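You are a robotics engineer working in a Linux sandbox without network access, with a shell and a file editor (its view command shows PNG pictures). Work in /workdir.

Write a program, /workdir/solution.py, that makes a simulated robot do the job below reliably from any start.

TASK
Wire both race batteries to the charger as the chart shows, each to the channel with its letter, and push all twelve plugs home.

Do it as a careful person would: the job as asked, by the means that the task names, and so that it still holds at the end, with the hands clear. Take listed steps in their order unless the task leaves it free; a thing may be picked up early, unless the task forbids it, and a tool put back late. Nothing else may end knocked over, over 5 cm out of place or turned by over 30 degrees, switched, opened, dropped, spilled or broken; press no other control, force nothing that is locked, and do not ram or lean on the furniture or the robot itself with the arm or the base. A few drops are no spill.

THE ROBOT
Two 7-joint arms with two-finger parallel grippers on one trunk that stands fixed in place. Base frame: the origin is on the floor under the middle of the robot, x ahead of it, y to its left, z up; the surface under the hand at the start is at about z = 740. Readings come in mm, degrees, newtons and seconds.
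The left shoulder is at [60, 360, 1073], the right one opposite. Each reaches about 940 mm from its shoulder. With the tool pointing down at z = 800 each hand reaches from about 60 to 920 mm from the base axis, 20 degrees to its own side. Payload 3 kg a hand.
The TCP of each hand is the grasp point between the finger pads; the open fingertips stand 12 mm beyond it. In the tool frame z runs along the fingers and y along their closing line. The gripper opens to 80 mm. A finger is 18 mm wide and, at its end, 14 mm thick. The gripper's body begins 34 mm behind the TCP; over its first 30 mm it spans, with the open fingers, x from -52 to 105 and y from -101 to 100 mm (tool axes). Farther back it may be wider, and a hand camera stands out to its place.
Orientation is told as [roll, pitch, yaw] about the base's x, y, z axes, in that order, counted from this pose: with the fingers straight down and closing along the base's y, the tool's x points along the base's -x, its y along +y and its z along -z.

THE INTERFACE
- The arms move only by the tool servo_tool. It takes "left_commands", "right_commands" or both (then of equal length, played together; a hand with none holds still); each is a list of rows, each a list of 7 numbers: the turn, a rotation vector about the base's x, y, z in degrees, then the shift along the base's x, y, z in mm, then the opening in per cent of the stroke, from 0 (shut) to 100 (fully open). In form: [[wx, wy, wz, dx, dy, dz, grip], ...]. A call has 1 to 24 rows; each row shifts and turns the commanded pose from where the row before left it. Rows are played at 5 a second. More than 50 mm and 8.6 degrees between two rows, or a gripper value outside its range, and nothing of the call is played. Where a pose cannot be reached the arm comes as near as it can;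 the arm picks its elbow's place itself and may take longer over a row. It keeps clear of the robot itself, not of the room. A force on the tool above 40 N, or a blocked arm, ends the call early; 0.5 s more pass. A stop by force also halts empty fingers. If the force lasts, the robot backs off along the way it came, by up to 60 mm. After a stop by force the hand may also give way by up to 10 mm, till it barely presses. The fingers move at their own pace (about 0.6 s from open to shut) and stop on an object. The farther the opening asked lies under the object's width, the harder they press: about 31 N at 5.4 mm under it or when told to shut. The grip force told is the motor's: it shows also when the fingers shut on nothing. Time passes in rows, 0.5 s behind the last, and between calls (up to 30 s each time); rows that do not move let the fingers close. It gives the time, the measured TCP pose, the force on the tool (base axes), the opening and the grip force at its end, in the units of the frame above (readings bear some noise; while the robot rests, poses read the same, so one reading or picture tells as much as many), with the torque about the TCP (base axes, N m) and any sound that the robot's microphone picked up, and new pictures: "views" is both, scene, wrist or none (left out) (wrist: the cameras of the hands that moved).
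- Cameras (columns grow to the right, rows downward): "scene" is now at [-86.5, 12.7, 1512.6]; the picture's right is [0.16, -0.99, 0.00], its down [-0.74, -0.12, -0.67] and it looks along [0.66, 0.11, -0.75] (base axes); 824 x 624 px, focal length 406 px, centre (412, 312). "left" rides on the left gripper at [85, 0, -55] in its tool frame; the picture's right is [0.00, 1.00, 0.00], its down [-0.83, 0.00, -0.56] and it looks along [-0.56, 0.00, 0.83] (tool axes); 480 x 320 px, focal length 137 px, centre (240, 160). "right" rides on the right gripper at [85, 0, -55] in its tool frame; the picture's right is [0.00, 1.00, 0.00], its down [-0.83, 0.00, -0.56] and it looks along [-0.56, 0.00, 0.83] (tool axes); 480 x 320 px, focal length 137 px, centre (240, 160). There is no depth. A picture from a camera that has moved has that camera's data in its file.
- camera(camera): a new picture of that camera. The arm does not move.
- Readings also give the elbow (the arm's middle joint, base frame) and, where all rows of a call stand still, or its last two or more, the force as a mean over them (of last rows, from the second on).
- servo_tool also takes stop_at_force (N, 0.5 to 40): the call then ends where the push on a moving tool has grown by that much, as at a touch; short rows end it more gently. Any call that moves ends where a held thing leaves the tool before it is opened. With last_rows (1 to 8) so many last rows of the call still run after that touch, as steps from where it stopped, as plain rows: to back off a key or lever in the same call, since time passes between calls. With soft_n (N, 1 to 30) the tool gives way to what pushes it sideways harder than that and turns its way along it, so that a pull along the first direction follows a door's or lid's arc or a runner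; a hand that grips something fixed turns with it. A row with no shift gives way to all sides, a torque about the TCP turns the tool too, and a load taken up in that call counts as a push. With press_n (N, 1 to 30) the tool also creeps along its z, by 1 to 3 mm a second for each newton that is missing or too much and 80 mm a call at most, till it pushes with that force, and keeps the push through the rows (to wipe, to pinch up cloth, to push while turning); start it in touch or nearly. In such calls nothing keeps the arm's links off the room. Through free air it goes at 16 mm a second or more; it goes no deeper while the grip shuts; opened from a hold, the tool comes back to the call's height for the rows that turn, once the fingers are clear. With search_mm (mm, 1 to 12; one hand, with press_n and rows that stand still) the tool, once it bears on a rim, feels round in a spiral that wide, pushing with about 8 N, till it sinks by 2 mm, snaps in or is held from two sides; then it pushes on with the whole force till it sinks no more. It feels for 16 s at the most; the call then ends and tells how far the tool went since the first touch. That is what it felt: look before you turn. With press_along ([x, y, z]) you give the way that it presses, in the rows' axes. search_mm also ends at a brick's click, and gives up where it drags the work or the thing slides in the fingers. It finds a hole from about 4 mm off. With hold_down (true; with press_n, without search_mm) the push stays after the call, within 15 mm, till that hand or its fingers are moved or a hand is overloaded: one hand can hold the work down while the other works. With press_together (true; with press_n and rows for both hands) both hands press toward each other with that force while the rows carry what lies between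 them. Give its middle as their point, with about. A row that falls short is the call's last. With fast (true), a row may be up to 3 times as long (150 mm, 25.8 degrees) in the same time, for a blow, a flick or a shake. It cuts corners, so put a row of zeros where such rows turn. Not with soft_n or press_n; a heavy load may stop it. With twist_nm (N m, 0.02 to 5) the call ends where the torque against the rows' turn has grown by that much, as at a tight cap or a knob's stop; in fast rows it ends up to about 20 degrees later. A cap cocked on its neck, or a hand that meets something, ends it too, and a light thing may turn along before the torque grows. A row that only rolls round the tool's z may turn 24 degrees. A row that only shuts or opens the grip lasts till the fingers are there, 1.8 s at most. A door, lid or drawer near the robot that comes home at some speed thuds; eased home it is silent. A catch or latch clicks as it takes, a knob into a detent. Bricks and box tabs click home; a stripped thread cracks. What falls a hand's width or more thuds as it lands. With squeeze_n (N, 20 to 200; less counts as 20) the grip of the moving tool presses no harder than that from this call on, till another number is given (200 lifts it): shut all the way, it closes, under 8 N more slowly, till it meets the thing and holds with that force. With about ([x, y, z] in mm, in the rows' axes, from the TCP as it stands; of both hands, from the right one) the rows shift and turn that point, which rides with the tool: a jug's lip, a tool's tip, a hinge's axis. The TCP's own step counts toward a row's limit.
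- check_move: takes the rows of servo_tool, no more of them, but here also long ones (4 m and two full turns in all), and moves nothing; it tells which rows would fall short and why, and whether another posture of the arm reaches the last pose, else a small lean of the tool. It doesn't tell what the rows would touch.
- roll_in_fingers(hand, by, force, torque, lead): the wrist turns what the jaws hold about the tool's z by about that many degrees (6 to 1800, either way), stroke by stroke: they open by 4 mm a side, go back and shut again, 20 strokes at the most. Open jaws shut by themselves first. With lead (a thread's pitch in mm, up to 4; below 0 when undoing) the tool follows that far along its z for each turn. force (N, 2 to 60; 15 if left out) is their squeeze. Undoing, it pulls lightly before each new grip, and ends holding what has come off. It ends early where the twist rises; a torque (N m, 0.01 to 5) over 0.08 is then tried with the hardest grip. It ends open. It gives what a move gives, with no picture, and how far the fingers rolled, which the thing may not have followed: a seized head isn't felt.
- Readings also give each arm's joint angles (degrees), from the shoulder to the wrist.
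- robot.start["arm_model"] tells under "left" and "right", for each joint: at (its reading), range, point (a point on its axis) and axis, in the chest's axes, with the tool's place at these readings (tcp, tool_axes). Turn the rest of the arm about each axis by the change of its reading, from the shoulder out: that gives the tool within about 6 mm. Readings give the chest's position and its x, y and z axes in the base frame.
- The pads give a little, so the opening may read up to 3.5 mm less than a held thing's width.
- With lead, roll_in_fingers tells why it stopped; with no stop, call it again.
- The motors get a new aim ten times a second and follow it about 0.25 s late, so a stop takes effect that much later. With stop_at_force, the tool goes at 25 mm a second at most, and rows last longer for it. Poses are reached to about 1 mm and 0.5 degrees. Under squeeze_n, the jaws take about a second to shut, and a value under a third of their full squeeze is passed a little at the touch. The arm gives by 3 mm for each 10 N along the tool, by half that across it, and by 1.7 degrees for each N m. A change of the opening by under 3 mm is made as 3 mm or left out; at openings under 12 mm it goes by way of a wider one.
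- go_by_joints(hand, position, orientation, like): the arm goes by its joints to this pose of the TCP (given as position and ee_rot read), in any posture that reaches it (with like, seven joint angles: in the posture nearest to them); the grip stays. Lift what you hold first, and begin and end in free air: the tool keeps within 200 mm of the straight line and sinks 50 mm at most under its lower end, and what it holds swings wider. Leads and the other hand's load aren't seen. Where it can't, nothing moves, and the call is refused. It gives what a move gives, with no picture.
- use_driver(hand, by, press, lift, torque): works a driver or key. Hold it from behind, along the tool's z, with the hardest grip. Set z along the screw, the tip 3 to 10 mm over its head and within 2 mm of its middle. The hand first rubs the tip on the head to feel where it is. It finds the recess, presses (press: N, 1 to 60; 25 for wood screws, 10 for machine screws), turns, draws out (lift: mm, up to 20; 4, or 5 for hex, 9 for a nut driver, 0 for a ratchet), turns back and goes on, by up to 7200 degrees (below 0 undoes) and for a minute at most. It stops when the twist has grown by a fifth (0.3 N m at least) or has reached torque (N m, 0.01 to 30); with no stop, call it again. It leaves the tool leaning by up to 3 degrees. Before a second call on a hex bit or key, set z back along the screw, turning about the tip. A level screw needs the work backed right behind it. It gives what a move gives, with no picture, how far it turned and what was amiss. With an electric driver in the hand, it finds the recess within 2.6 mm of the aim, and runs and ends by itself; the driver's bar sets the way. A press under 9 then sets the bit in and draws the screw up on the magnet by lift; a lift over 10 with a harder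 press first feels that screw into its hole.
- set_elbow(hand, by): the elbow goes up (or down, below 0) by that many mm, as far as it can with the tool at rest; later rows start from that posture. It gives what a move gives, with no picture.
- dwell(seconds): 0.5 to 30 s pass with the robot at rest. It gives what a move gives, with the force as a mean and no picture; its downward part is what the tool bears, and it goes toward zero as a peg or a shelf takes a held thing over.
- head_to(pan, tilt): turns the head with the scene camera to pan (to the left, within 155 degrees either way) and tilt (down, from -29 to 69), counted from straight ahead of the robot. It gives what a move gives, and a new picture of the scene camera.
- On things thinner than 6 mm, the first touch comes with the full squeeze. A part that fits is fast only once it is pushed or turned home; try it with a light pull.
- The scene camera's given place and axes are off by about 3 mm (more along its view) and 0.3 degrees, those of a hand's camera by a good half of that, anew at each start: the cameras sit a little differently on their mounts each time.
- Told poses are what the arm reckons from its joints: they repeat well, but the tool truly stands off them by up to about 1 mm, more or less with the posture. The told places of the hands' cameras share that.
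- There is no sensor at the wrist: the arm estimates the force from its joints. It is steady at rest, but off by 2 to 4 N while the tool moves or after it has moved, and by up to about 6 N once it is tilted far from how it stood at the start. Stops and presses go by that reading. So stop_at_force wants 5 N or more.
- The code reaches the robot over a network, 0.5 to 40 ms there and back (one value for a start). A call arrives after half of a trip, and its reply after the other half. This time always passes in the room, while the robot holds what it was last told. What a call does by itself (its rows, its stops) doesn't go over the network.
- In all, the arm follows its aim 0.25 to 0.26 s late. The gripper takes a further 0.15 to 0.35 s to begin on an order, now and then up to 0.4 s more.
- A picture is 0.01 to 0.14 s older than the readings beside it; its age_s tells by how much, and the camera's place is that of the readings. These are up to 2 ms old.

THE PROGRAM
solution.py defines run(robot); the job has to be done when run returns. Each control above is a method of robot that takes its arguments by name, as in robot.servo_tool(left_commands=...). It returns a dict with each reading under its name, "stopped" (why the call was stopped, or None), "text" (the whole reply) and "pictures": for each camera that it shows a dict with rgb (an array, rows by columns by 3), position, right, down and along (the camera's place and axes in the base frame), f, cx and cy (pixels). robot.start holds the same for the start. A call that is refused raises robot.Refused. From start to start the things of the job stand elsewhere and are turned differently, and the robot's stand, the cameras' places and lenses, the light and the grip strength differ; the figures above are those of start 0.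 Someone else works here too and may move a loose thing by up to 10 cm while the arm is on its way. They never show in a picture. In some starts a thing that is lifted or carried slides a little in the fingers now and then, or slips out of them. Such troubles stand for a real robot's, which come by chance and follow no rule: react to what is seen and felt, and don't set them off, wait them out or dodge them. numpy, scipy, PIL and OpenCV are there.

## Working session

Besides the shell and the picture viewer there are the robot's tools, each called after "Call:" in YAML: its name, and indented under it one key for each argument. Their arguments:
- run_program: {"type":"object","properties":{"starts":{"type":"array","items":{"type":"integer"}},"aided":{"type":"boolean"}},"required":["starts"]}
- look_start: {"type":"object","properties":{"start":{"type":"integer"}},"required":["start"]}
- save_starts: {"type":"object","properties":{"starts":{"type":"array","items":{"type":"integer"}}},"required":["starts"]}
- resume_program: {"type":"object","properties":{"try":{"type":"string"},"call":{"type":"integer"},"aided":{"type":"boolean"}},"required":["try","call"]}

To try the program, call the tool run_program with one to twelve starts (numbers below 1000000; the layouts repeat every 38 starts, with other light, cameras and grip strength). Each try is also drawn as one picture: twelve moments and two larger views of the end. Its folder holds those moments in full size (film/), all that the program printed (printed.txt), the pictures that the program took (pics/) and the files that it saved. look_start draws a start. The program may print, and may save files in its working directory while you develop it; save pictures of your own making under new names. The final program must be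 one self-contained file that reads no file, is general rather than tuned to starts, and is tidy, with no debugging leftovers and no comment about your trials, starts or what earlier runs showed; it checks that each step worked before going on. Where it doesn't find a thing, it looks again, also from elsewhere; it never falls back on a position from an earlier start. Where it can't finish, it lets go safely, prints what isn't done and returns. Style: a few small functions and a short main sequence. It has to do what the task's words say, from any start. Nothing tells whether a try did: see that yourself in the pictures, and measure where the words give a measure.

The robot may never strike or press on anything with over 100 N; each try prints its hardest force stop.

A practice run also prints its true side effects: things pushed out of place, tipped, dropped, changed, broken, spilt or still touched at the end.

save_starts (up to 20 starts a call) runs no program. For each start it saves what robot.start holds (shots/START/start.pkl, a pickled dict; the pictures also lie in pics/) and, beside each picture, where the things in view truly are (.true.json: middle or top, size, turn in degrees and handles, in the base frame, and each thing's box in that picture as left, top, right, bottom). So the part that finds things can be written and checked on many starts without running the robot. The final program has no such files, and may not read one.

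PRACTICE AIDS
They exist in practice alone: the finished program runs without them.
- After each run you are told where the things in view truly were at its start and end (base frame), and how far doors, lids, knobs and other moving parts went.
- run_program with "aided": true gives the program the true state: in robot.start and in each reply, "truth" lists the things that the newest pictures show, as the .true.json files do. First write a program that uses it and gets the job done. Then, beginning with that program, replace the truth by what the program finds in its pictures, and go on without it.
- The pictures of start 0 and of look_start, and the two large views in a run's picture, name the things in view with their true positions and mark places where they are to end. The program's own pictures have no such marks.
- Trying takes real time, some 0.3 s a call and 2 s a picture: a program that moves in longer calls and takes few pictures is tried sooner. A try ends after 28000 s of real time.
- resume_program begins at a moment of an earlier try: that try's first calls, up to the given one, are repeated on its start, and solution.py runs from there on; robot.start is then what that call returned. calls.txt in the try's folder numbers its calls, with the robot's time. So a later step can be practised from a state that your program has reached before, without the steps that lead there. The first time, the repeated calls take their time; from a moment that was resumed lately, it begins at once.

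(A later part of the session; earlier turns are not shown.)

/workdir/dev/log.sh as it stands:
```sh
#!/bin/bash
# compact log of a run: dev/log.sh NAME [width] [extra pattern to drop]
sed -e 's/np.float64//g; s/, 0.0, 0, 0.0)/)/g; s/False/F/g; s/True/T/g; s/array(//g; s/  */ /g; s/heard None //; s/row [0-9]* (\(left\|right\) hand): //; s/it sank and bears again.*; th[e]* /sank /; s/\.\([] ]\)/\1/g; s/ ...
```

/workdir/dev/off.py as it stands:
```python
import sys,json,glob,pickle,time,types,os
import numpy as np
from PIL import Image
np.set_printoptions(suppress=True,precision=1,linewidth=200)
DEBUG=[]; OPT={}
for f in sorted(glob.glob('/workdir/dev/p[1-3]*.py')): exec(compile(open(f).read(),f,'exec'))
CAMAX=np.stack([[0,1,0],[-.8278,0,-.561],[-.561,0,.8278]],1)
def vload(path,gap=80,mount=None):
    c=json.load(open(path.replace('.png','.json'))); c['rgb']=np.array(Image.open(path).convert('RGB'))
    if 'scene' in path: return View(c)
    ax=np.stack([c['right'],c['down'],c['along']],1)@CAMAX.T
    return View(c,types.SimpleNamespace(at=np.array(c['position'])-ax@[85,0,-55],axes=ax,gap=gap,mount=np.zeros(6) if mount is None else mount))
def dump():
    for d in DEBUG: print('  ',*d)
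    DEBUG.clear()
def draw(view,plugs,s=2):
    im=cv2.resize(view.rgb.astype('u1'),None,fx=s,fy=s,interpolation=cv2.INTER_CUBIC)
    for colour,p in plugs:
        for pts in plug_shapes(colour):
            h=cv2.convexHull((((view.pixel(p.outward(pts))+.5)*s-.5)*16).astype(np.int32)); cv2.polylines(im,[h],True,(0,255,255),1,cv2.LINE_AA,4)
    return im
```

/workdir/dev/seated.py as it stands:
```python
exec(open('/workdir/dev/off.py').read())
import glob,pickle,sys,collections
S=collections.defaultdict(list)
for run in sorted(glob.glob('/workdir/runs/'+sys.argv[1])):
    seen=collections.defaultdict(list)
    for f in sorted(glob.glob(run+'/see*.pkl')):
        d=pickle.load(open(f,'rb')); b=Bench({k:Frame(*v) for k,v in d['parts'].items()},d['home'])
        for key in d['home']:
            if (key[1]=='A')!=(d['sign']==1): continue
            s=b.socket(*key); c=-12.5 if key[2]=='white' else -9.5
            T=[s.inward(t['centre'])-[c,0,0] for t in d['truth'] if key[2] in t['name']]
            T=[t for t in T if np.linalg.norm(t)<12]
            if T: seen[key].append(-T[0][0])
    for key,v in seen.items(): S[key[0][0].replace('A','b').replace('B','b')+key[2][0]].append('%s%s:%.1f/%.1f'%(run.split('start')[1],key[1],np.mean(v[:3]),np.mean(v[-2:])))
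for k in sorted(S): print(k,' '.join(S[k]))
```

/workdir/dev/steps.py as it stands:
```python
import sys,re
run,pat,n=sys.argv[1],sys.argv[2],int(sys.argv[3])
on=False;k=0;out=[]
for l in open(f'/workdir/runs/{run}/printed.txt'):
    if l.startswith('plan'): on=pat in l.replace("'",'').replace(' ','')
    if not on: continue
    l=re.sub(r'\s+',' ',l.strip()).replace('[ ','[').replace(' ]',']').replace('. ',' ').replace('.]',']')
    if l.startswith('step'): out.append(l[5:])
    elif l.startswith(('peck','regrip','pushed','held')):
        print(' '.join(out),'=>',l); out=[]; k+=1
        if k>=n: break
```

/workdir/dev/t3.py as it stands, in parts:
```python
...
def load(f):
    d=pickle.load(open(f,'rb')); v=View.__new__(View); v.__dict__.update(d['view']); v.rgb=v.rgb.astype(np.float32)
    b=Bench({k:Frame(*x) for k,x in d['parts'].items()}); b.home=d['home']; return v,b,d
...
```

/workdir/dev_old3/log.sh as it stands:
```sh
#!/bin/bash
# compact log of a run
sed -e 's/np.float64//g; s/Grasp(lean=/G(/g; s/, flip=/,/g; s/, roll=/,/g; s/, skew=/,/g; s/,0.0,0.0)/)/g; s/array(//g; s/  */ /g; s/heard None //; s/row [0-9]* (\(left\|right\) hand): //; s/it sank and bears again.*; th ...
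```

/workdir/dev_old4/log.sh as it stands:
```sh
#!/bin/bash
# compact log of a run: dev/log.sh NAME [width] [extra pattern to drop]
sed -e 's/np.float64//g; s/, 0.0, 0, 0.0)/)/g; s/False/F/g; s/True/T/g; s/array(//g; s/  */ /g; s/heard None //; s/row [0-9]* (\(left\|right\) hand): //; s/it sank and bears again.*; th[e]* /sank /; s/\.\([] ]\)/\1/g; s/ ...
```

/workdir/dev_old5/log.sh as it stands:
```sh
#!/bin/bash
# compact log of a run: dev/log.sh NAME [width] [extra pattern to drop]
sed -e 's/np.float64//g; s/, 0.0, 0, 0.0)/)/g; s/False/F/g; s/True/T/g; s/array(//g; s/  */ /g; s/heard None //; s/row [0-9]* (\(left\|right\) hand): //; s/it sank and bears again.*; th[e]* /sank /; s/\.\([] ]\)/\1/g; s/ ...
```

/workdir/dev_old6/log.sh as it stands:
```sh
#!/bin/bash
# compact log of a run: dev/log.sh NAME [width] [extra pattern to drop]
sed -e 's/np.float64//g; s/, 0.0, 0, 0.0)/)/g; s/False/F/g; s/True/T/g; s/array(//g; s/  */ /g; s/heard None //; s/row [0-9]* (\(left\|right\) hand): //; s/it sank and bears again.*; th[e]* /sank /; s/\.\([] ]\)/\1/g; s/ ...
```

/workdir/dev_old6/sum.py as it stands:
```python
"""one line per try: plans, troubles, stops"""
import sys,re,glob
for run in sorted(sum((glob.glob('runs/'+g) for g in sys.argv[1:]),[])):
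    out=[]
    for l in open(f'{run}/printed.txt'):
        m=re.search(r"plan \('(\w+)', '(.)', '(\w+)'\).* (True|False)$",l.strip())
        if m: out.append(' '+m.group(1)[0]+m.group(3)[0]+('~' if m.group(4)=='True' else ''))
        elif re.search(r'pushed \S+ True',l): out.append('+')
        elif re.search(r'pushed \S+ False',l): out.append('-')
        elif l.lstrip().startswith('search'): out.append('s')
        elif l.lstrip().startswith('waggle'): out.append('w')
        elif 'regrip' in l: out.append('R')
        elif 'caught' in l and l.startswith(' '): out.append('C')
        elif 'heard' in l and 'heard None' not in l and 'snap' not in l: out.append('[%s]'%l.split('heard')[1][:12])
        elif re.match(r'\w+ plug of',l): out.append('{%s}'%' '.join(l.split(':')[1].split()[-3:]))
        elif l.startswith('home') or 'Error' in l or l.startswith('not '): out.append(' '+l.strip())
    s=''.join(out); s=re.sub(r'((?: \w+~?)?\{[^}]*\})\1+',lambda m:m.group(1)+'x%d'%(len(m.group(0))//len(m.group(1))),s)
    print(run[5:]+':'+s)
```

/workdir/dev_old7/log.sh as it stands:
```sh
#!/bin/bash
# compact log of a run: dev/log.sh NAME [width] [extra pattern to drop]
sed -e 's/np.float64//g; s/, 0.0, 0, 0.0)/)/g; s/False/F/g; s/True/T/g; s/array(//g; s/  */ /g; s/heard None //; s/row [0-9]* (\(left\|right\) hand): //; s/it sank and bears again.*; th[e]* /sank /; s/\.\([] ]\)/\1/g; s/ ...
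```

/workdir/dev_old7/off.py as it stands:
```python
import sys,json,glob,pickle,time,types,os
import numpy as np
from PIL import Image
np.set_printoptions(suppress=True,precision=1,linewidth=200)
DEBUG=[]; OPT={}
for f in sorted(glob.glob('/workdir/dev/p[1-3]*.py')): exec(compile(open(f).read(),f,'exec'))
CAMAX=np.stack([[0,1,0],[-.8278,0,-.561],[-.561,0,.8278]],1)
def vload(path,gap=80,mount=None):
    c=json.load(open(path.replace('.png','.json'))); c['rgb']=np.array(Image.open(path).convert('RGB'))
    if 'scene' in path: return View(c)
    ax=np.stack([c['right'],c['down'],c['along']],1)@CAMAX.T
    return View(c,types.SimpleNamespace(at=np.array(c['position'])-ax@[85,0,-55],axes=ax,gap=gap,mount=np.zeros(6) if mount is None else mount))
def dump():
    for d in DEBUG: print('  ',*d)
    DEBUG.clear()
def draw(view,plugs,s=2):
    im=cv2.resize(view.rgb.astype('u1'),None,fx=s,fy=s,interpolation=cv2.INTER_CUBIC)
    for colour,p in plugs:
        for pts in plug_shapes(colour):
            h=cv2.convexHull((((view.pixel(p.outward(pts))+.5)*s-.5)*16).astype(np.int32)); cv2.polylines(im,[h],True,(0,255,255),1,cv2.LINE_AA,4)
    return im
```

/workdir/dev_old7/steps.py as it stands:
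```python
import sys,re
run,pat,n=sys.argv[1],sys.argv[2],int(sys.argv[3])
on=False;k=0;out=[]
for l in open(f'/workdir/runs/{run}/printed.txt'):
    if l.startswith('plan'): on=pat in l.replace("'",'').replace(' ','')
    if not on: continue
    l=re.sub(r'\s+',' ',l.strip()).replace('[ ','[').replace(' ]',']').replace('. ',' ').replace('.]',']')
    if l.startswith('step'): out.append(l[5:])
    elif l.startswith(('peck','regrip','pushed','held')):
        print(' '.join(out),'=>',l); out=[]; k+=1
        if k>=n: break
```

```bash
cd /workdir; python3 dev/sum.py '039_*' | cut -c1-700; python3 dev/seated.py '039_*'; grep -h "bottom" runs/039_start2[0238]/printed.txt | tr '\n' ' ' | sed 's/ *bottom/;/g; s/False//g' | cut -c1-1500
```

```text
039_start18: cb.+ Ab..R+ cw.+ Aw~ Aw.+{on its way}x7 cr.+ Br~ Br.+ cw~ cw.+ Bw~ Bw.RRR-{it is home} Bw~{on its way}x2 Bw{on its way}x3{at the socket}x7[ pop  [ 519.]{on its way}x7[ thud  [748.]{come out again}{on its way}x7{at the socket}x7 not home: red plug of channel A; red plug of battery A; black plug of channel B; white plug of channel B; black plug of battery B; white plug of battery B
039_start19: cb.+ Ab~ Ab.+ cw.+F40R Aw~ Aw.+ cr{was not felt}x7 cr.+ Br~ Br.R+ cwSLIP{on its way} cw.+ Bw~ Bw...+ cb.+ Bb~ Bb.+ cr.+ ArSLIP{on its way}x2 Ar.........-{not click home} Ar{(gap 13.2 mm)} Ar{(gap 13.6 mm)} Ar~ Ar~ not home: red plug of battery A
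039_start20: cb.+ Ab~ Ab.+ cw.+ Aw~ Aw~ Aw~ Aw~ Aw.+ cr.+ Ar.+ cr.+ Br~ Br.+ cw.+ Bw~ Bw.+ cb.+ Bb~ Bb.+ all twelve plugs are home
039_start22: cb.R+ Ab~ Ab.+ cw.+ Aw~ Aw.+ cr.+ Ar.+ cr.+ Br~ Br..R+ cw.+ Bw~ Bw.+ cb.+ Bb~ Bb.+ all twelve plugs are home
039_start23: cb.+ Ab~ Ab.R+ cw.+ Aw~ Aw.+ cr.+ Ar.+ cr.+ Br~ Br~ Br.+ cw.+ Bw~ Bw.+ cb.+ Bb~ Bb.R+ all twelve plugs are home
039_start24: cb.+ Ab.R+ cw.+ Aw~ Aw.+ cr.+ Ar.+ cr.+[ pop  [746.8]{come out again} Br~ Br.........-{not click home} Br..R+ cw~ cw.+ Bw~ Bw..+ cb.+ Bb..+ cr~ cr.+ all twelve plugs are home
039_start28: cb.+ Ab.R+ cw.+ Aw~ Aw.+ cr.+ Ar.+ cr.+ Br~ Br.+ cw.+ Bw~ Bw.+ cb.+ Bb~ Bb.+ all twelve plugs are home
039_start29: cb.+ Ab.R+ cw.+[ pop  [708.8]{come out again} Aw~ Aw.......+ cr.+ Ar.+ cr.+ Br~ Br..+ cw.+ Bw~ Bw..+ cb.+ Bb~ Bb.+{at the socket} cw~{it was seen}x2{at the socket}x2 cw~{it was seen}{at the socket} not home: white plug of channel A
039_start33: cbF40.+ Ab.R+ cw.+[ pop  [688.5]{come out again} Aw~ Aw.+ cr.+ Ar.+ cr.+ Br~ Br.+ cw.+ Bw~ Bw.+ cb.+ Bb~ Bb.+{at the socket}x7 not home: white plug of channel A
039_start34: cb.+ Ab.+ cw.+F40 Aw~ Aw.......+ cr{was not felt}x7 cr.+ Br~ Br.+ cw.+ Bw~ Bw.+ cb.+ Bb~ Bb.+ cr.+ Ar.+ all twelve plugs are home
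039_start35: cb.+ Ab...+ cw.{can; nothing moved}C cr.+ Br~ Br.+ cw.+ Bw~ Bw.R+ cb.+ Bb~ Bb.R+{at the socket}x7 cr.+ Ar.+ not home: white plug of channel A; white plug of battery A
039_start37: cb.+ Ab.R+ cw...R-{on its way} cw~{on its way}C cwF40{on its way}x5 crF40{on its way} cr{down on something} cr~ cr{down on something} cr~F40{on its way} cr{down on something} cr~F40{on its way}F40{on its way}F40{on its way} cr~F40{on its way}F40{on its way}F40{on its way}F40{on its way} cw{it was seen}F40{on its way}F40{on its way}F40{on its way}F40{on its way}F40{on its way}F40{on its way}F40{on its way}F40{on its way}F40{on its way}F40{on its way}F40{on its way}F40{on its way} cw~{(gap 0.0 mm)} cwF40{on its way} cw{down on something} cw~F40{on its way} cw~F40{on its way} cw~F40{on its way} cw~F40{on its way} cr{down on something} cr~ cr{down on something} cr~ cr{down on someth
bb 18A:0.9/0.9 19A:-0.3/-0.3 19B:-1.6/-1.6 20A:0.4/0.4 20B:-0.4/-0.4 22A:-0.7/-0.7 22B:1.0/1.0 23A:0.3/0.3 23B:-0.3/-0.3 24A:0.2/0.2 24B:0.6/0.6 28A:0.2/0.2 28B:0.5/0.5 29A:0.3/0.3 29B:1.0/1.0 33A:-0.0/-0.0 33B:0.1/0.1 34A:-0.3/-0.3 34B:-0.8/-0.8 35A:-0.2/-0.2 35B:1.2/1.2 37A:0.4/0.4
br 18B:0.4/0.4 19B:-1.6/-1.6 20A:0.4/0.4 20B:-0.4/-0.4 22A:-0.7/-0.7 22B:1.0/1.0 23A:0.3/0.3 23B:-0.3/-0.3 24A:0.2/0.2 24B:1.6/3.6 28A:0.2/0.2 28B:0.5/0.5 29A:0.3/0.3 29B:1.0/1.0 33A:-0.0/-0.0 33B:0.1/0.1 34B:0.2/0.2 34A:-0.3/-0.3 35B:1.2/1.2 35A:-1.2/-1.2
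bw 18A:-0.1/0.9 19A:-0.3/-0.3 20A:0.4/0.4 22A:-1.7/-1.7 23A:-0.7/-0.7 24A:-0.8/-0.8 28A:-0.8/-0.8 29A:0.3/0.3 33A:-0.0/-0.0 34A:-0.3/-0.3
cb 18A:-1.2/-1.0 19A:0.7/1.2 19B:-1.7/-1.7 20A:-0.5/-1.0 20B:-1.1/-1.1 22A:-0.3/-0.2 22B:-0.6/-0.6 23A:-0.3/-0.8 23B:-0.6/-0.6 24A:-1.0/-2.6 24B:-1.3/-2.3 28A:0.1/0.7 28B:-1.2/-1.2 29A:-1.9/2.2 29B:-0.9/-0.9 33A:-1.1/2.8 33B:-0.7/-0.7 34A:-0.2/-1.3 34B:-1.1/-1.1 35A:-0.6/0.1 35B:-0.9/-0.9 37A:-0.9/-0.6
cr 18B:-0.6/0.2 19B:-2.7/-1.5 19A:-9.1/1.6 20A:-1.0/-1.0 20B:-0.9/-1.3 22A:-0.8/-0.8 22B:-0.3/-0.5 23A:-1.3/-0.7 23B:-0.9/-0.7 24A:-2.8/-2.8 24B:-2.4/-2.4 28A:0.5/0.5 28B:-1.4/-1.0 29A:-0.9/0.9 29B:-0.7/-0.9 33A:-1.6/-0.4 33B:-0.9/-0.4 34B:-1.6/-1.3 34A:-1.5/-1.5 35B:-1.2/-1.2 35A:-0.6/-0.6
cw 18A:-1.1/-1.0 19A:0.6/1.7 20A:-0.5/-1.0 22A:-0.1/-0.6 23A:-0.3/-1.0 24A:-1.5/-2.4 28A:0.1/0.0 34A:-1.2/-1.1
; 13.6 15.9 23; 12.5 15.0 25 ; 14.5 14.9 22; 13.5 13.7 29 ; 8.9 9.4 23; 7.4 8.3 24 ; 7.4 8.9 23; 7.0 7.6 25 ; 13.6 15.0 22; 12.3 16.3 24 ; 12.4 12.4 24; 11.9 12.2 26 ; 12.8 13.3 22; 11.5 12.1 25 ; 13.2 13.7 23; 13.2 13.6 25 ; 8.3 8.8 23; 7.5 8.9 26 ; 10.1 10.7 23; 6.8 7.3 25 ; 12.6 13.1 23; 12.3 13.1 25 ; 14.2 14.8 23; 13.4 13.9 28 ; 10.1 11.2 22; 9.2 10.8 24 ; 15.3 15.3 23; 13.0 13.4 24 ; 8.6 9.8 23; 6.5 9.9 24 ; 7.4 7.9 24; 7.3 7.7 27 ; 13.3 14.3 22; 12.4 17.3 26 ; 13.3 13.3 23; 12.4 12.8 26 ; 12.8 13.7 23; 12.7 16.1 27 ; 10.4 10.5 24; 9.8 10.1 27 ; 7.1 8.4 24; 7.0 8.6 25 ; 10.2 10.4 25; 7.1 7.6 25 ; 13.5 14.6 24; 12.2 13.8 26 ; 13.8 14.1 24; 12.9 13.2 25 ; 12.6 15.9 23; 12.9 15.4 24 ; 14.1 14.1 22; 13.0 13.2 28 ; 7.8 8.6 24; 6.8 10.9 24 ; 9.7 10.4 25; 7.4 8.0 26 ; 12.0 15.5 24; 12.3 18.5 25 ; 13.0 13.0 25; 11.7 12.1 25 ; 13.9 15.2 25; 12.3 12.5 25 ; 14.8 15.0 22; 12.7 13.0 24 ; 8.1 11.4 25; 6.4 7.6 25 ; 7.0 7.4 24; 5.9 6.3 25 ; 13.1 14.8 27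; 13.0 13.7 26 ; 10.0 10.0 22; 9.0 9.2 25 ; 12.8 15.9 24; 13.0 14.7 25 ; 11.0 11.2 26; 10.0 10.2 26 ; 7.1 8.2 24; 7.0 8.2 26 ; 9.7 10.1 27; 7.0 7.3 25 ; 11.0 13.0 23; 11.8 13.3 25 ; 13.9 14.0 22; 12.6 13.0 25 ; 13.9 15.3 27; 12.9 13.7 25 ; 14.4 14.6 24; 12.5 12.8 25 ; 9.1 10.6 22; 6.6 9.8 25 ; 5.9 6.7 25; 6.1 6.8 29 ; 13.9 16.3 25; 12.4 14.8 26 ; 12.7 13.4 24; 11.8 12.3 28  
```

View /workdir/runs/039_start37/film.png

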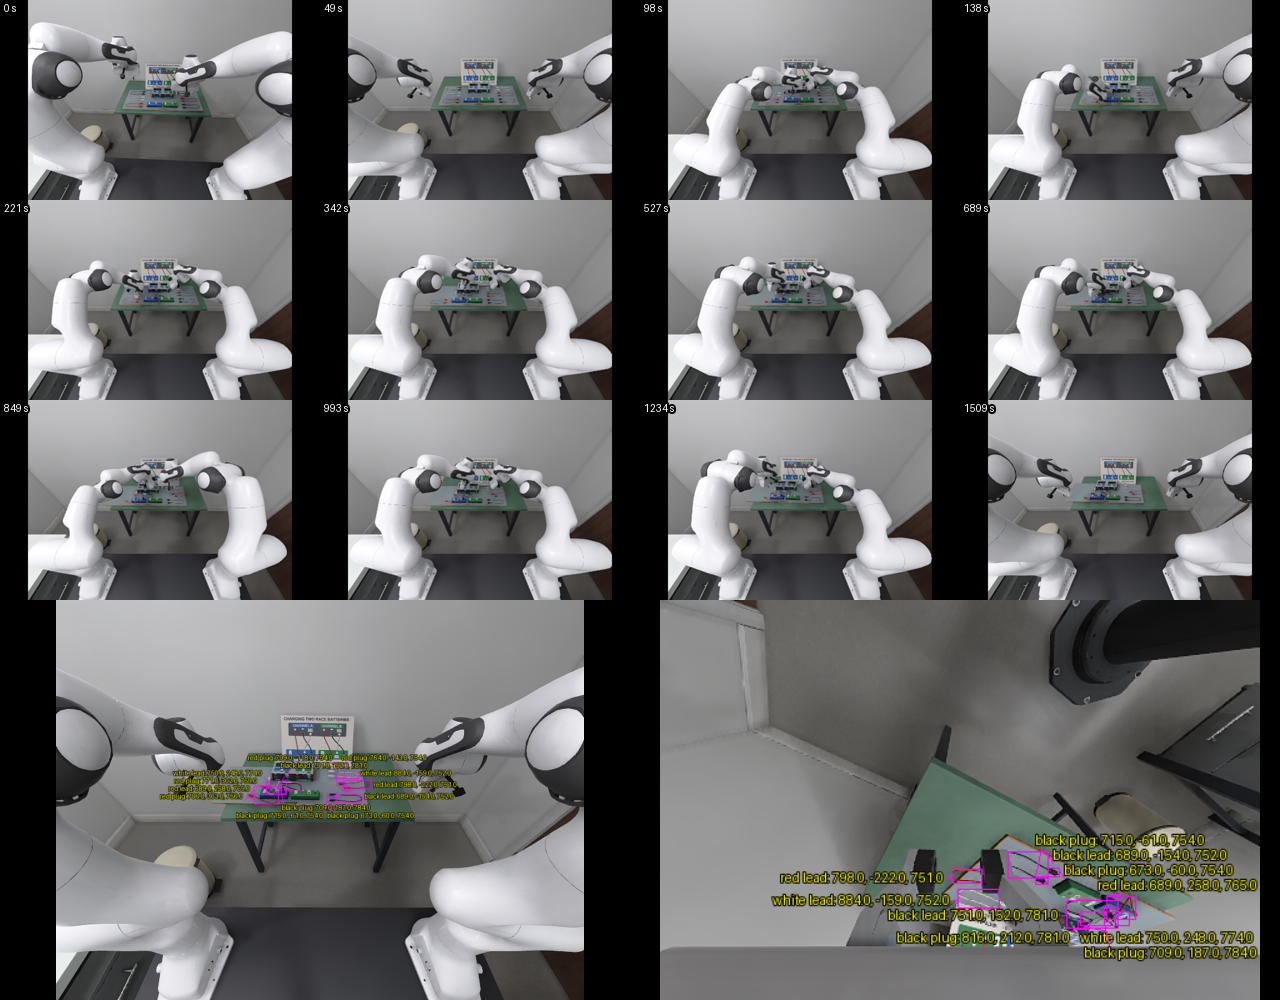

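```bash
cd /workdir; dev/log.sh 039_start37 190 'unreach\|bottom' | awk '/^plan \(.charger., .A., .white/{p=1} p' | head -42; python3 dev/steps.py 039_start37 '(charger,A,white)' 6 | cut -c1-900
```

```text
plan ('charger', 'A', 'white') (0, F) [31 28 32] 0 F
 see#10 215.1 w 0.89 (-17 218 6) h-87 p1 e(-0 1 1)
 gripped 221.0 11.0 [0.1 0 -0.5] 0
 held: [2 1 -6] tilt 116 yaw -92.0
 peck 250.5 (0, 0) touch 2.4 easy 3.6 depth 3.9 force 24
 peck 257.7 (2.2, 0) touch 3.7 easy 4.0 depth 4.2 force 25
 peck 268.7 (-2.2, 0) touch 2.4 easy 4.2 depth 5.4 force 24
 regrip 268.7 5.4 24
 pushed 279.3 F [6.4 -1.6 -2.5] 0.0
 held: [-10 -11 -21] tilt 78 yaw -95.0
 short [817.9 37.6 838.1 -0.2 0 0 ] [799 37.2 837.8] 0.3
white plug of channel A: the left hand was stopped on its way
follow 293.6 8 [3.1 -0.7 0 ] -0.3
 see#14 299.8 r 0.91 (-74 215 5) h-87 e(-0 1 1) | r 0.82 (-116 215 5) h-86 e(-1 1 1) | w 0.87 (45 152 5) h21 e(-1 -1 -0) | w 0.51 (10 13 5) h9 e(-1 -3 -3)
plan ('charger', 'A', 'white') (15, F, -8, 15, 0) [0 180 6] 9 T
 see#15 307.6 w 0.57 (10 17 9) h-7 p15 e(-1 0 -0)
 short [747 188.2 777.6 9.2 -15 -8 ] [745.9 179.7 791.2] 1.6
white plug of channel A: the left hand was stopped on its way
 caught 322.2 [745.6 181.9 791.7] [-1.9 0.4 -0.3]
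follow 332.4 0 [0 0 0] 0.0
 see#17 338.5 r 0.49 (-89 335 5) h-86 e(-1 1 1) | r 0.51 (-131 333 5) h-87 e(-0 1 1) | b 0.81 (101 240 5) h-1 p-1 e(96 58 -26) | b 0.60 (6 172 5) h-1 e(1 -9 -27) | b 0.54 (-79 234 6) h93 p1 
plan ('charger', 'A', 'white') (0, F) [31 28 32] -1 F
 see#18 347.3 w 0.85 (20 257 7) h8 p2 e(-0 -0 -1)
 ! left 349.6 the force on the tool passed its limit at 40 N (the rea [784.5 265.9 818.6] [-1 2.4 1.9]
white plug of channel A: the left hand was stopped on its way
follow 357.5 0 [0 0 0] 0.0
 see#20 363.6 r 0.52 (-88 335 6) h-87 e(-0 2 1) | r 0.50 (-131 333 5) h-86 e(0 1 1) | b 0.81 (101 241 6) h-1 p-1 e(96 59 -26) | b 0.58 (7 173 6) h-1 e(1 -8 -26) | b 0.74 (68 241 5) h1 e(63 5
plan ('charger', 'A', 'white') (0, F) [31 28 32] -1 F
 see#21 372.3 w 0.84 (21 257 7) h8 p3 e(-0 -0 -1)
 ! left 374.6 the force on the tool passed its limit at 40 N (the rea [783.7 265.4 818.8] [-0.8 2.3 1 ]
white plug of channel A: the left hand was stopped on its way
follow 382.2 0 [0 0 0] 0.0
 see#23 388.3 r 0.53 (-89 335 5) h-87 e(-1 2 1) | r 0.50 (-131 333 5) h-86 e(-0 1 1) | b 0.77 (101 241 6) h-1 p-1 e(96 58 -26) | b 0.66 (6 173 5) h-2 p1 e(0 -9 -26) | b 0.72 (50 241 5) h-179
plan ('charger', 'A', 'white') (0, F, 0.0, -20, 0.0) [31 28 32] -1 F
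 see#24 396.6 w 0.91 (20 257 7) h8 p6 e(-0 0 -0)
 ! left 398.9 the force on the tool passed its limit at 40 N (the rea [784.8 266.9 818.8] [-2.1 1.8 3.7]
white plug of channel A: the left hand was stopped on its way
follow 406.7 0 [0 0 0] 0.0
 see#26 412.8 r 0.54 (-88 335 5) h-87 e(-1 2 1) | r 0.53 (-131 333 5) h-86 e(-0 1 0) | b 0.85 (101 241 6) h-1 p-1 e(96 59 -26) | b 0.90 (51 241 6) h180 e(46 59 -26) | b 0.61 (6 173 5) h-1 e(
plan ('charger', 'A', 'white') (0, F, 0.0, -20, 0.0) [31 28 32] -1 F
 see#27 420.9 w 0.89 (20 257 8) h8 p7 e(-1 -0 0)
 ! left 423.4 the force on the tool passed its limit at 40 N (the rea [784.7 266.1 818.7] [-1.1 2.2 2.6]
 => held: truth-want [2 1 -6] tilt 116 yaw -92.0
[-12 -0.6 0.6] [-0.4 0.3 -0.8] [6.1 6.8 10.6] [-10.5 -0.4 0] [-0.5 0.4 -1.2] [6.6 6.2 11.2] [-8.6 -0.1 0.4] [-0.9 0.3 -1.4] [1.2 2.1 18.3] [-6.2 -0.4 0.6] [-1.3 -0.1 -2.5] [0 2.1 18.4] [-5.6 -0.5 -0.7] [-5.3 1.2 -4.2] [1.3 3 16.8] [-4.9 -0.4 -2.5] [-4.1 -2.1 -5.7] [-3 -1.2 24.4] [-4.6 -0.5 -2.4] [-17.2 2.4 0.3] [-2.5 -1.7 24.4] [-4.3 -0.6 -2.6] [-20.8 3.2 -0.3] [0.6 1.7 18.1] [-4.1 -0.7 -2.6] [-23.5 4.3 0.3] [-0.3 1 18.2] => peck 250.5 (0, 0) touch 2.4 easy 3.6 depth 3.9 force 24
[-9 -0.2 -2.6] [-1.4 0.5 -2.1] [4.2 5.7 11] [-7 -0.1 -3.1] [-1.1 0 -2] [-2.9 0.8 19.5] [-4.9 -0.1 -2.9] [-3.4 -0.8 -2.4] [-2.4 0 21.3] [-4.3 -0.5 -2.8] [-5.9 -1.5 -4.5] [3 5.3 11.4] [-4 -0.6 -2.6] [-13.5 0.4 -1.3] [0.5 2 17] [-3.9 -0.7 -2.6] [-19.2 2.2 1] [-0.6 0.5 19.4] [-3.8 -0.7 -2.6] [-24.7 3.9 4] [-3.4 -2.5 24] => peck 257.7 (2.2, 0) touch 3.7 easy 4.0 depth 4.2 force 25
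[-9.1 -0.3 1.9] [-1.2 0.4 -1.7] [-2.3 0.3 19.3] [-6.7 -0.3 1.9] [-1.3 -0.3 -1.8] [-3.5 -0.9 22.2] [-5.6 -0.7 1.8] [-6.3 -0.4 -0.2] [-2.3 0 20.4] [-4.8 -0.7 -0.4] [-5.2 -1.9 -2.8] [-2.3 -0.2 20.6] [-4.3 -0.7 -1.1] [-12 0.2 -3.2] [0.5 1.8 17.1] [-3.8 -0.7 -2.2] [-12.3 1.7 -4.8] [0.4 1.6 17.5] [-3.7 -0.7 -2.2] [-19.4 2.3 -1.9] [0 0.8 18.8] [-3.6 -0.7 -2.1] [-20.9 2.2 -4.3] [5.2 4.9 10.1] [-2.6 -0.8 -2.3] [-24.1 3.2 -0.9] [0.3 0.2 18.3] => peck 268.7 (-2.2, 0) touch 2.4 easy 4.2 depth 5.4 force 24
 => regrip 268.7 5.4 24
[-3.7 -0.8 -2.9] [-2.5 0.8 -2.1] [-1.6 -0.4 20] [-1.8 -0.8 -2.4] [-2.8 0.3 -2.3] [-4.8 -2.7 23.9] [1.1 -0.9 -2.9] [-2.9 -0.6 -2.2] [-1.9 0.2 19.9] [2.6 -0.7 -2.2] [-1.6 0.3 -2.4] [-0.9 0.3 19.3] [4.4 -0.7 -2.9] [-1.4 0.1 -1.1] [-4 -2.9 24.2] [4.9 -0.8 -2.5] [-9.1 2.8 0.2] [-3 -0.5 19.6] [4.9 -1.1 -2.6] [-17.1 5.4 2.1] [0.5 1 17] [6.4 -1.6 -2.5] [-25.7 8.6 2.6] [3.1 0.4 16.5] => pushed 279.3 False [6.4 -1.6 -2.5] 0.0
```

```bash
cd /workdir; for r in 29 33 24; do echo == $r; dev/log.sh 039_start$r 200 'unreach\|bottom\|regrip' | grep -B7 -A7 " pop " | head -18; done
```

```text
== 29
 see#9 215.4 r 0.94 (-73 216 6) h-89 e(1 2 1) | r 0.79 (-115 216 5) h-88 e(1 1 1) | w 1.00 (-18 219 6) h-87 e(0 0 1) | w 0.97 (24 219 6) h-88 e(0 1 1)
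plan ('charger', 'A', 'white') (0, T) [30 29 32] -1 F
 see#10 225.2 w 0.86 (-17 219 8) h-87 p2 e(1 1 3)
 gripped 231.3 11.2 [0.3 -0 0.2] 0
 held: [0 -1 -0] tilt 90 yaw -90.0
 peck 266.6 (0, 0) touch 2.1 easy 3.8 depth 7.5 force 7
 pushed 266.6 T [-0.5 -0.6 -0 ] 11.2
 ! left 285.6 heard pop [708.8 -65.3 790.7] [-1.4 -0.6 -1.5]
 short [737.3 -66.8 790.1 -180.8 0.2 0.3] [712.7 -59.4 791.9] 0.8
follow 327.4 3 [3.4 6.1 0 ] -0.0
white plug of channel A has come out again
 see#13 332.0 r 0.93 (-74 215 5) h-87 e(0 2 1) | r 0.83 (-116 215 5) h-87 e(1 1 1) | w 0.77 (54 191 6) h63 e(1 -0 -0)
plan ('A', 'A', 'white') (-15, F, 0, 0, 0) [60 250 6] 38 T
 see#14 341.9 w 0.75 (54 191 6) h64 p-3 e(1 -0 -0)
 see#15 365.6 r 0.94 (-74 215 5) h-87 e(-0 2 1) | r 0.82 (-116 215 6) h-87 e(-0 1 1) | w 0.96 (47 244 5) h60 e(0 1 -1)
== 33
 see#9 211.8 r 0.85 (-73 216 5) h-88 e(-0 1 1) | r 0.69 (-115 215 5) h-87 e(-0 1 1) | w 1.05 (24 219 6) h-87 e(-1 1 1) | w 1.05 (-18 219 5) h-87 e(-1 1 1)
plan ('charger', 'A', 'white') (0, F) [31 29 32] -1 F
 see#10 216.4 w 0.93 (-18 219 6) h-87 p-1 e(-1 1 1)
 gripped 222.2 11.2 [0.4 -0 0.1] 0
 held: [1 -0 -0] tilt 90 yaw -92.0
 peck 250.9 (0, 0) touch 2.6 easy 3.8 depth 7.7 force 8
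 pushed 250.9 T [-0.3 -0 0.4] 11.2
 ! left 270.4 heard pop [688.5 -90.1 791.5] [1.5 -2.1 0.4]
 short [721.5 -90.6 790.2 -1.4 -0.1 0.1] [693.4 -81.9 794.9] 1.2
follow 304.1 8 [1.6 0.9 0 ] -0.1
white plug of channel A has come out again
 see#13 308.6 r 0.86 (-74 215 6) h-87 e(0 1 1) | r 0.70 (-116 215 6) h-87 e(0 1 1) | w 0.94 (5 149 5) h31 e(-1 -2 -3)
plan ('A', 'A', 'white') (15, F, -8, 0, 0) [60 250 6] 38 T
 see#14 317.7 w 0.72 (5 151 9) h25 p15 e(-1 -1 1)
 see#15 341.1 r 0.86 (-74 215 5) h-87 e(0 1 1) | r 0.72 (-116 214 5) h-86 e(0 1 1) | w 0.98 (51 236 6) h42 e(-1 0 1)
== 24
 see#29 554.8 r 1.11 (26 -216 5) h86 e(-1 -3 0) | r 1.13 (-16 -216 6) h87 e(-1 -2 0) | b 0.88 (-114 -216 5) h87 e(-1 -2 0) | b 0.96 (-72 -216 5) h88 e(-1 -2 0) | w 0.84 (82 -217 6) h85 e(56 -248 -27) 
plan ('charger', 'B', 'red') (0, F) [31 -28 32] -1 F
 see#30 561.0 r 0.96 (-16 -216 6) h87 p-1 e(-1 -2 0)
 gripped 567.2 11.2 [0.3 0 0.7] 0
 held: [2 -0 1] tilt 90 yaw -91.0
 peck 595.4 (0, 0) touch 6.9 easy 8.2 depth 11.8 force 7
 pushed 595.4 T [-2.2 0.6 -0.2] 11.2
 ! right 630.2 heard pop [746.8 -6.1 789 ] [0.5 1.2 0.2]
 short [773.3 4.8 787.6 -1.1 0.1 -0.2] [747.6 -6 788.6] 0.5
follow 644.1 3 [0.1 -1.2 0 ] -0.0
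red plug of channel B has come out again
 see#33 648.8 r 0.93 (12 -146 5) h-32 e(-2 1 -3) | r 0.75 (3 -34 5) h3 e(-1 3 -4) | b 0.90 (-115 -215 5) h86 e(-1 -2 0) | b 0.96 (-72 -215 5) h87 e(-1 -2 0) | w 0.75 (82 -216 5) h86 e(57 -246 -27) | w
plan ('B', 'B', 'red') (15, F, 0, 0, 0) [60 -250 6] -41 T
 see#34 657.8 r 0.85 (3 -38 9) h21 p17 e(-1 -1 0)
 see#35 684.3 r 0.97 (42 -156 6) h42 e(-2 -1 0) | r 1.11 (52 -244 6) h-35 e(-1 -1 -1) | b 0.55 (-59 -219 5) h88 e(-1 -1 0) | w 0.77 (95 -218 6) h86 e(60 -245 -27) | w 0.72 (136 -218 5) h87 e(102 -245 
```

```bash
cd /workdir; grep -B24 -A3 "heard pop" runs/039_start33/printed.txt | sed 's/  */ /g' | cut -c1-200;  grep -B14 -A2 "heard pop" runs/039_start24/printed.txt | sed 's/  */ /g' | cut -c1-200; awk '$2>255 && $2<306' runs/039_start33/calls.txt | tr '\n' ';' | cut -c1-1500
```

```text
 step [0.2 0.1 0.4] [-6.4 -3.2 0. ] [-2.6 0.5 25.5]
 step [0.4 0.6 0.1] [-4.3 -5.8 -1.3] [ 3.4 4.7 15.7]
 step [0.4 0.6 0.1] [-6.6 -4.6 -0.3] [-1.6 0.4 26.9]
 step [0.5 0.7 0.1] [-5.5 -5.1 0.3] [-0.6 1.6 23.3]
 step [ 0.5 0.7 -0. ] [-6.7 -4.7 1. ] [-1.4 0.7 26.5]
 step [0.6 0.7 0.1] [-6.4 -5.5 0.3] [ 0.2 2.1 21.8]
 step [0.6 0.8 0.1] [-7.2 -5.1 0.8] [-4. -1.7 30.7]
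 step [ 0.8 0.8 -0. ] [-9.8 -4.3 1.6] [-0.2 1.2 23.8]
 step [ 0.8 0.8 -0. ] [-9.5 -4.2 1.1] [ 0.2 2.3 21.7]
 step [0.8 0.9 0.1] [-8.1 -7.4 -0.4] [-0.9 1.3 24.3]
 step [0.8 0.9 0.1] [-7.5 -7.7 -0.5] [-0.4 1.3 24.1]
 step [0.8 0.9 0.1] [-5.2 -8.2 -3.4] [ 2.1 4.9 16.8]
 step [0.8 0.9 0.1] [-6.8 -7.4 -1.2] [-0.8 1.8 23.5]
 step [0.9 1. 0.1] [-11.4 -6.6 0.6] [-1.4 1.3 24.3]
 step [0.9 1. 0.1] [-8.3 -7.7 -2.7] [ 2.4 4.4 16.3]
 step [0.9 0.9 0.1] [-13.7 -4.5 0.6] [-1.1 1.2 24.8]
 step [1.1 0.7 0.3] [-14.6 -4.4 2.7] [-2.3 -0.9 29.6]
 step [1.1 0.7 0.3] [-16.6 -3.4 0.9] [-0.6 1.9 22.4]
 step [1.2 0.7 0.3] [-19. -4.1 1. ] [-0.6 1.9 23.2]
 step [1.3 0.7 0.3] [-18.7 -4.2 1. ] [-0.6 1.3 23.7]
 step [1.3 0.8 0.2] [-16.5 -4.9 -1.3] [ 1.7 4.2 16.1]
 step [1.3 0.8 0.3] [-15.1 -7.9 -1.9] [ 3.2 4.3 14.6]
 bottom 7.7 9.2 15
 regrip 269.2 9.2 15
 ! left 270.4 heard pop [688.5 -90.1 791.5] [ 1.5 -2.1 0.4]
 step [-27.3 14.4 2.4] [-1.3 -0.3 -1.6] [-6.3 -0.1 26.6]
 step [-25.1 14. 2. ] [-0.8 -0.5 0.4] [-3.4 1.2 23.7]
 step [-22.9 14. 1.8] [ 0. -0.3 -0.8] [-5.2 0.4 25.1]
 step [-0.8 0.4 -0.2] [-20.6 3.6 3.4] [ 2.7 -0.3 18.2]
 step [-0.7 0.4 -0.2] [-19.9 3.7 1.9] [ 3. -1.1 17.4]
 step [-0.7 0.3 -0.2] [-15.9 6.4 0.8] [ 1.8 -1.4 17.9]
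 step [-0.7 0.3 -0.2] [-17.9 6. 1.1] [ 3.2 -1.6 17.5]
 step [-0.7 0.2 -0.2] [-18.6 6.2 3.7] [ 1.7 0.3 19.1]
 step [-0.6 0.2 -0.2] [-19.6 6. 4.6] [ 0.9 1.3 20.3]
 step [-0.6 0.2 -0.2] [-13.7 8.2 -0.1] [ 1.6 -0.9 18.4]
 step [-0.7 0.2 -0.2] [-11.3 9. -1.7] [ 1.9 -1.4 18.1]
 step [-0.7 0.1 -0.1] [-12.4 9.5 -0.6] [ 1.4 -0.7 18.8]
 step [-0.7 0.1 -0.1] [-10.6 9.2 -3.7] [ 5.1 -4.3 15.5]
 step [-0.6 0.1 -0.1] [-19.3 6.4 0.6] [ 4.1 -1.7 17.5]
 step [-0.5 0.1 -0.1] [-18.3 6.7 0.1] [ 4.7 -2.4 16.9]
 step [-0.4 0. -0.1] [-19.2 6.8 0.7] [ 2.9 -0.9 18.3]
 bottom 11.3 13.6 19 False
 ! right 630.2 heard pop [746.8 -6.1 789. ] [0.5 1.2 0.2]
 short [773.3 4.8 787.6 -1.1 0.1 -0.2] [747.6 -6. 788.6] 0.5
follow 644.1 3 [ 0.1 -1.2 0. ] -0.0
225 255.3 s servo_tool;226 256.0 s servo_tool;227 256.8 s servo_tool;228 257.5 s servo_tool;229 258.2 s servo_tool;230 258.9 s servo_tool;231 259.8 s servo_tool;232 260.7 s servo_tool;233 261.4 s servo_tool;234 262.1 s servo_tool;235 262.8 s servo_tool;236 263.5 s servo_tool;237 264.2 s servo_tool;238 264.9 s servo_tool;239 265.8 s servo_tool;240 266.7 s servo_tool;241 267.6 s servo_tool;242 268.5 s servo_tool;243 269.2 s servo_tool;244 270.4 s servo_tool;245 272.1 s servo_tool;246 272.8 s servo_tool;247 274.5 s servo_tool;248 275.2 s servo_tool;249 276.1 s servo_tool;250 276.8 s servo_tool;251 277.5 s servo_tool;252 278.2 s servo_tool;253 279.0 s servo_tool;254 279.7 s servo_tool;255 280.4 s servo_tool;256 281.1 s servo_tool;257 281.8 s servo_tool;258 282.5 s servo_tool;259 283.4 s servo_tool;260 284.1 s servo_tool;261 284.8 s servo_tool;262 286.3 s servo_tool;263 287.0 s servo_tool;264 287.7 s servo_tool;265 288.4 s servo_tool;266 289.1 s servo_tool;267 289.9 s servo_tool;268 290.8 s servo_tool;269 291.5 s servo_tool;270 293.5 s servo_tool;271 295.0 s servo_tool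;272 297.7 s servo_tool;273 301.0 s servo_tool;274 303.4 s servo_tool;275 304.1 s servo_tool;276 304.1 s camera;
```

```bash
cd /workdir; cat > dev/t9.py <<'E'
import json,glob,numpy as np
out=[]
for s in range(38):
    T=[]
    for f in glob.glob('/workdir/shots/%d/pics/*.true.json'%s):
        d=json.load(open(f)); T+=d if isinstance(d,list) else d.get('things',d)
    P=np.array([t['centre'] for t in T if t['name'].endswith('plug')])
    mid=(P[:,1].max()+P[:,1].min())/2; A=P[P[:,1]>mid]; B=P[P[:,1]<mid]
    a=A[A[:,0].argmin()]; b=B[B[:,0].argmin()]; c=(a+b)[:2]/2+[113,0]
    dl=np.hypot(c[0]+20-60,360-c[1]-28); dr=np.hypot(c[0]+20-60,360+c[1]-28)
    out.append('%d:(%.0f,%.0f) %.0f/%.0f'%(s,*c,800-dl,800-dr))
print('  '.join(out))
E
python3 dev/t9.py; grep -h "unreach" runs/039_start18/printed.txt | head -3;  dev/log.sh 039_start18 200 'unreach\|bottom\|regrip' | awk '/^plan \(.A., .A., .white/{p=1} p' | sed -n 5,75p
```

```text
0:(700,64) 87/31  1:(684,-38) 57/91  2:(680,-52) 53/101  3:(706,-22) 46/65  4:(747,30) 31/6  5:(742,-24) 13/33  6:(688,46) 92/50  7:(690,64) 97/38  8:(684,-14) 68/82  9:(692,54) 91/42  10:(697,58) 88/36  11:(693,-54) 41/90  12:(694,30) 80/53  13:(750,-2) 16/18  14:(686,128) 123/8  15:(694,-12) 61/71  16:(692,48) 89/46  17:(708,110) 96/-1  18:(756,54) 32/-13  19:(688,-26) 59/84  20:(744,-18) 14/30  21:(696,86) 100/22  22:(695,-14) 59/72  23:(749,2) 18/16  24:(750,36) 30/-0  25:(744,-38) 5/37  26:(742,22) 33/14  27:(690,-20) 61/79  28:(703,-62) 29/84  29:(706,-106) 4/97  30:(747,-32) 5/32  31:(738,-56) 1/49  32:(738,66) 53/-4  33:(686,-130) 6/123  34:(693,-52) 43/89  35:(698,-120) 2/109  36:(692,-38) 50/85  37:(752,10) 18/10
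   unreachable right hand would fall short: row 4, 5 (row 4: the arm is stretched; short by 10.0 mm and 0.0 degrees; no clear
   unreachable right hand would fall short: row 6, 7 (row 6: the arm is stretched; short by 8.0 mm and 8.0 degrees; no clear 
   unreachable right hand would fall short: row 3, 4 (row 3: the arm is stretched; short by 62.0 mm and 0.0 degrees; another 
 see#16 333.6 w 0.76 (45 230 6) h48 p2 e(-1 1 -0)
 gripped 342.6 11.1 [-0 0 0.5] 0
 held: [1 0 2] tilt 1 yaw 0.0
 peck 362.9 (0, 0) touch 2.1 easy 4.3 depth 8.4 force 10
 pushed 362.9 T [0.6 -0.6 -0.4] 11.1
follow 389.8 5 [0.5 -0.5 0 ] -0.2
 short [832.4 17 829.6 89.1 -45 0 ] [830.5 15.5 871.5] 0.1
red plug of channel A: the right hand was stopped on its way
follow 398.1 5 [0.5 -0.6 0 ] -0.2
 short [832.4 17 829.6 89.1 -45 0 ] [830.1 16.7 861.5] 0.4
red plug of channel A: the right hand was stopped on its way
follow 403.9 5 [0.5 -0.5 0 ] -0.3
 short [832.4 17 829.6 89.1 -45 0 ] [830.9 16.2 872.1] 0.3
red plug of channel A: the right hand was stopped on its way
follow 408.8 5 [0.5 -0.5 0 ] -0.2
 short [832.4 17 829.6 89.1 -45 0 ] [830.4 16.5 872.4] 0.3
red plug of channel A: the right hand was stopped on its way
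follow 414.0 5 [0.7 -0.7 0 ] -0.2
 short [832.6 16.1 829.6 88.9 -45 0 ] [830.9 15.3 861.4] 0.4
red plug of channel A: the right hand was stopped on its way
follow 419.1 5 [-0.4 0.2 0 ] 0.0
 short [832.6 16.1 829.6 88.9 -45 0 ] [830.2 14.3 861.9] 0.2
red plug of channel A: the right hand was stopped on its way
follow 424.0 5 [-0.1 0.2 0 ] -0.0
 short [832.6 16.1 829.6 88.9 -45 0 ] [830.5 15.5 860.9] 0.3
red plug of channel A: the right hand was stopped on its way
follow 433.2 7 [0.3 0.2 0 ] 0.0
follow 443.4 6 [7 -0.9 0 ] -0.7
 see#27 451.8 r 1.03 (-16 -216 5) h88 e(1 -2 1) | r 1.00 (26 -215 6) h88 e(0 -2 1) | b 0.76 (-71 -215 5) h90 e(1 -1 1) | b 0.57 (-113 -216 5) h89 e(1 -1 1) | w 0.86 (83 -217 5) h86 e(61 -246 -26) | w 
plan ('charger', 'B', 'red') (15, F) [31 -28 32] -1 F
 see#28 457.1 r 0.87 (-16 -217 5) h88 p-2 e(1 -3 0)
 gripped 463.1 10.9 [0.5 0 -0.4] 0
 held: [2 -0 -0] tilt 90 yaw -90.0
 peck 490.3 (0, 0) touch 5.9 easy 7.5 depth 11.0 force 8
 pushed 490.3 T [-3 0.3 0 ] 10.9
follow 516.6 5 [0.9 -0 0 ] 0.1
 see#31 521.1 r 0.57 (13 -147 6) h-31 e(-1 1 -1) | b 0.67 (-114 -216 5) h88 e(1 -1 1) | b 0.76 (-72 -215 5) h89 e(1 -1 1) | w 0.91 (82 -217 6) h86 e(62 -246 -26) | w 0.90 (124 -217 6) h86 e(104 -246 -
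plan ('B', 'B', 'red') (15, F, 8, 15, 0) [60 -250 6] -39 T
 see#32 530.0 r 0.72 (14 -147 6) h-26 p12 e(-0 1 -1)
 see#33 553.5 r 0.95 (49 -233 5) h-47 e(-0 0 -0) | b 0.67 (-114 -216 5) h88 e(1 -1 1) | b 0.76 (-72 -215 5) h88 e(1 -1 1) | w 0.93 (82 -217 6) h87 e(62 -246 -26) | w 0.87 (125 -217 5) h86 e(104 -246 -
plan ('B', 'B', 'red') (30, F, 0.0, -15, 3) [-86 -68 25] -91 F
 see#34 563.0 r 0.83 (49 -233 5) h-48 p-1 e(-0 0 -1)
 gripped 571.5 11.1 [-0.1 -0 0.6] 0
 held: [-0 -0 0] tilt 3 yaw 178.0
 peck 592.4 (0, 0) touch 1.7 easy 9.2 depth 14.2 force 12
 pushed 592.4 T [0.2 0.5 -0.2] 11.1
follow 619.6 3 [0.3 0 0 ] 0.3
 see#37 627.6 b 0.82 (-72 -215 5) h88 e(1 -1 1) | b 0.73 (-113 -216 5) h88 e(1 -1 1) | w 0.92 (82 -217 6) h87 e(62 -246 -26) | w 0.87 (125 -217 6) h87 e(104 -246 -26)
plan ('charger', 'B', 'white') (15, F, 0, 0, 0) [70 -220 6] 87 T
 see#38 634.5 w 0.89 (81 -217 7) h87 e(61 -246 -24)
 see#39 657.1 b 0.74 (-114 -216 5) h88 e(1 -1 1) | b 0.79 (-72 -215 5) h89 e(1 -0 1) | w 0.85 (123 -218 5) h83 e(103 -247 -26) | w 0.89 (69 -232 6) h86 e(49 -260 -26)
plan ('charger', 'B', 'white') (0, F) [31 -92 32] -1 F
 see#40 662.6 w 0.85 (69 -232 6) h86 e(48 -260 -26)
 gripped 668.4 11.1 [0.3 0 0.1] 0
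 held: [17 120 -0] tilt 90 yaw -91.0
 peck 693.0 (0, 0) touch 1.7 easy 4.0 depth 6.5 force 7
 pushed 693.0 T [-1.5 0.8 0.2] 11.1
follow 725.6 2 [9.5 -1.9 0 ] 1.1
 see#43 730.2 b 0.80 (-74 -214 5) h86 e(0 -0 1) | b 0.72 (-116 -214 5) h85 e(0 -1 1) | w 0.91 (41 -191 5) h-12 e(24 -219 -26)
plan ('B', 'B', 'white') (15, F, 8, 15, 0) [50 -230 6] -26 T
 see#44 740.0 w 0.88 (41 -191 6) h-12 e(24 -219 -26)
 see#45 763.2 b 0.73 (-116 -214 5) h84 e(0 -1 1) | b 0.72 (-74 -214 5) h86 e(0 -0 1) | w 0.97 (37 -224 6) h-26 e(21 -252 -26)
plan ('B', 'B', 'white') (15, F, 0.0, -10, 0.0) [-86 -100 25] -89 F
 see#46 771.7 w 0.93 (37 -224 6) h-26 e(21 -252 -26)
 gripped 779.5 10.9 [0.3 0 0.4] 0
 held: [0 165 -15] tilt 0 yaw 0.0
 peck 799.4 (0, 0) touch 4.4 easy 4.5 depth 5.4 force 25
 pushed 854.3 F [4 -10.6 -1.6] 11.3
 held: [100 141 -4] tilt 90 yaw -90.0
white plug of battery B: the plug sticks before it is home
follow 869.8 2 [0.5 1.5 0 ] 0.3
```

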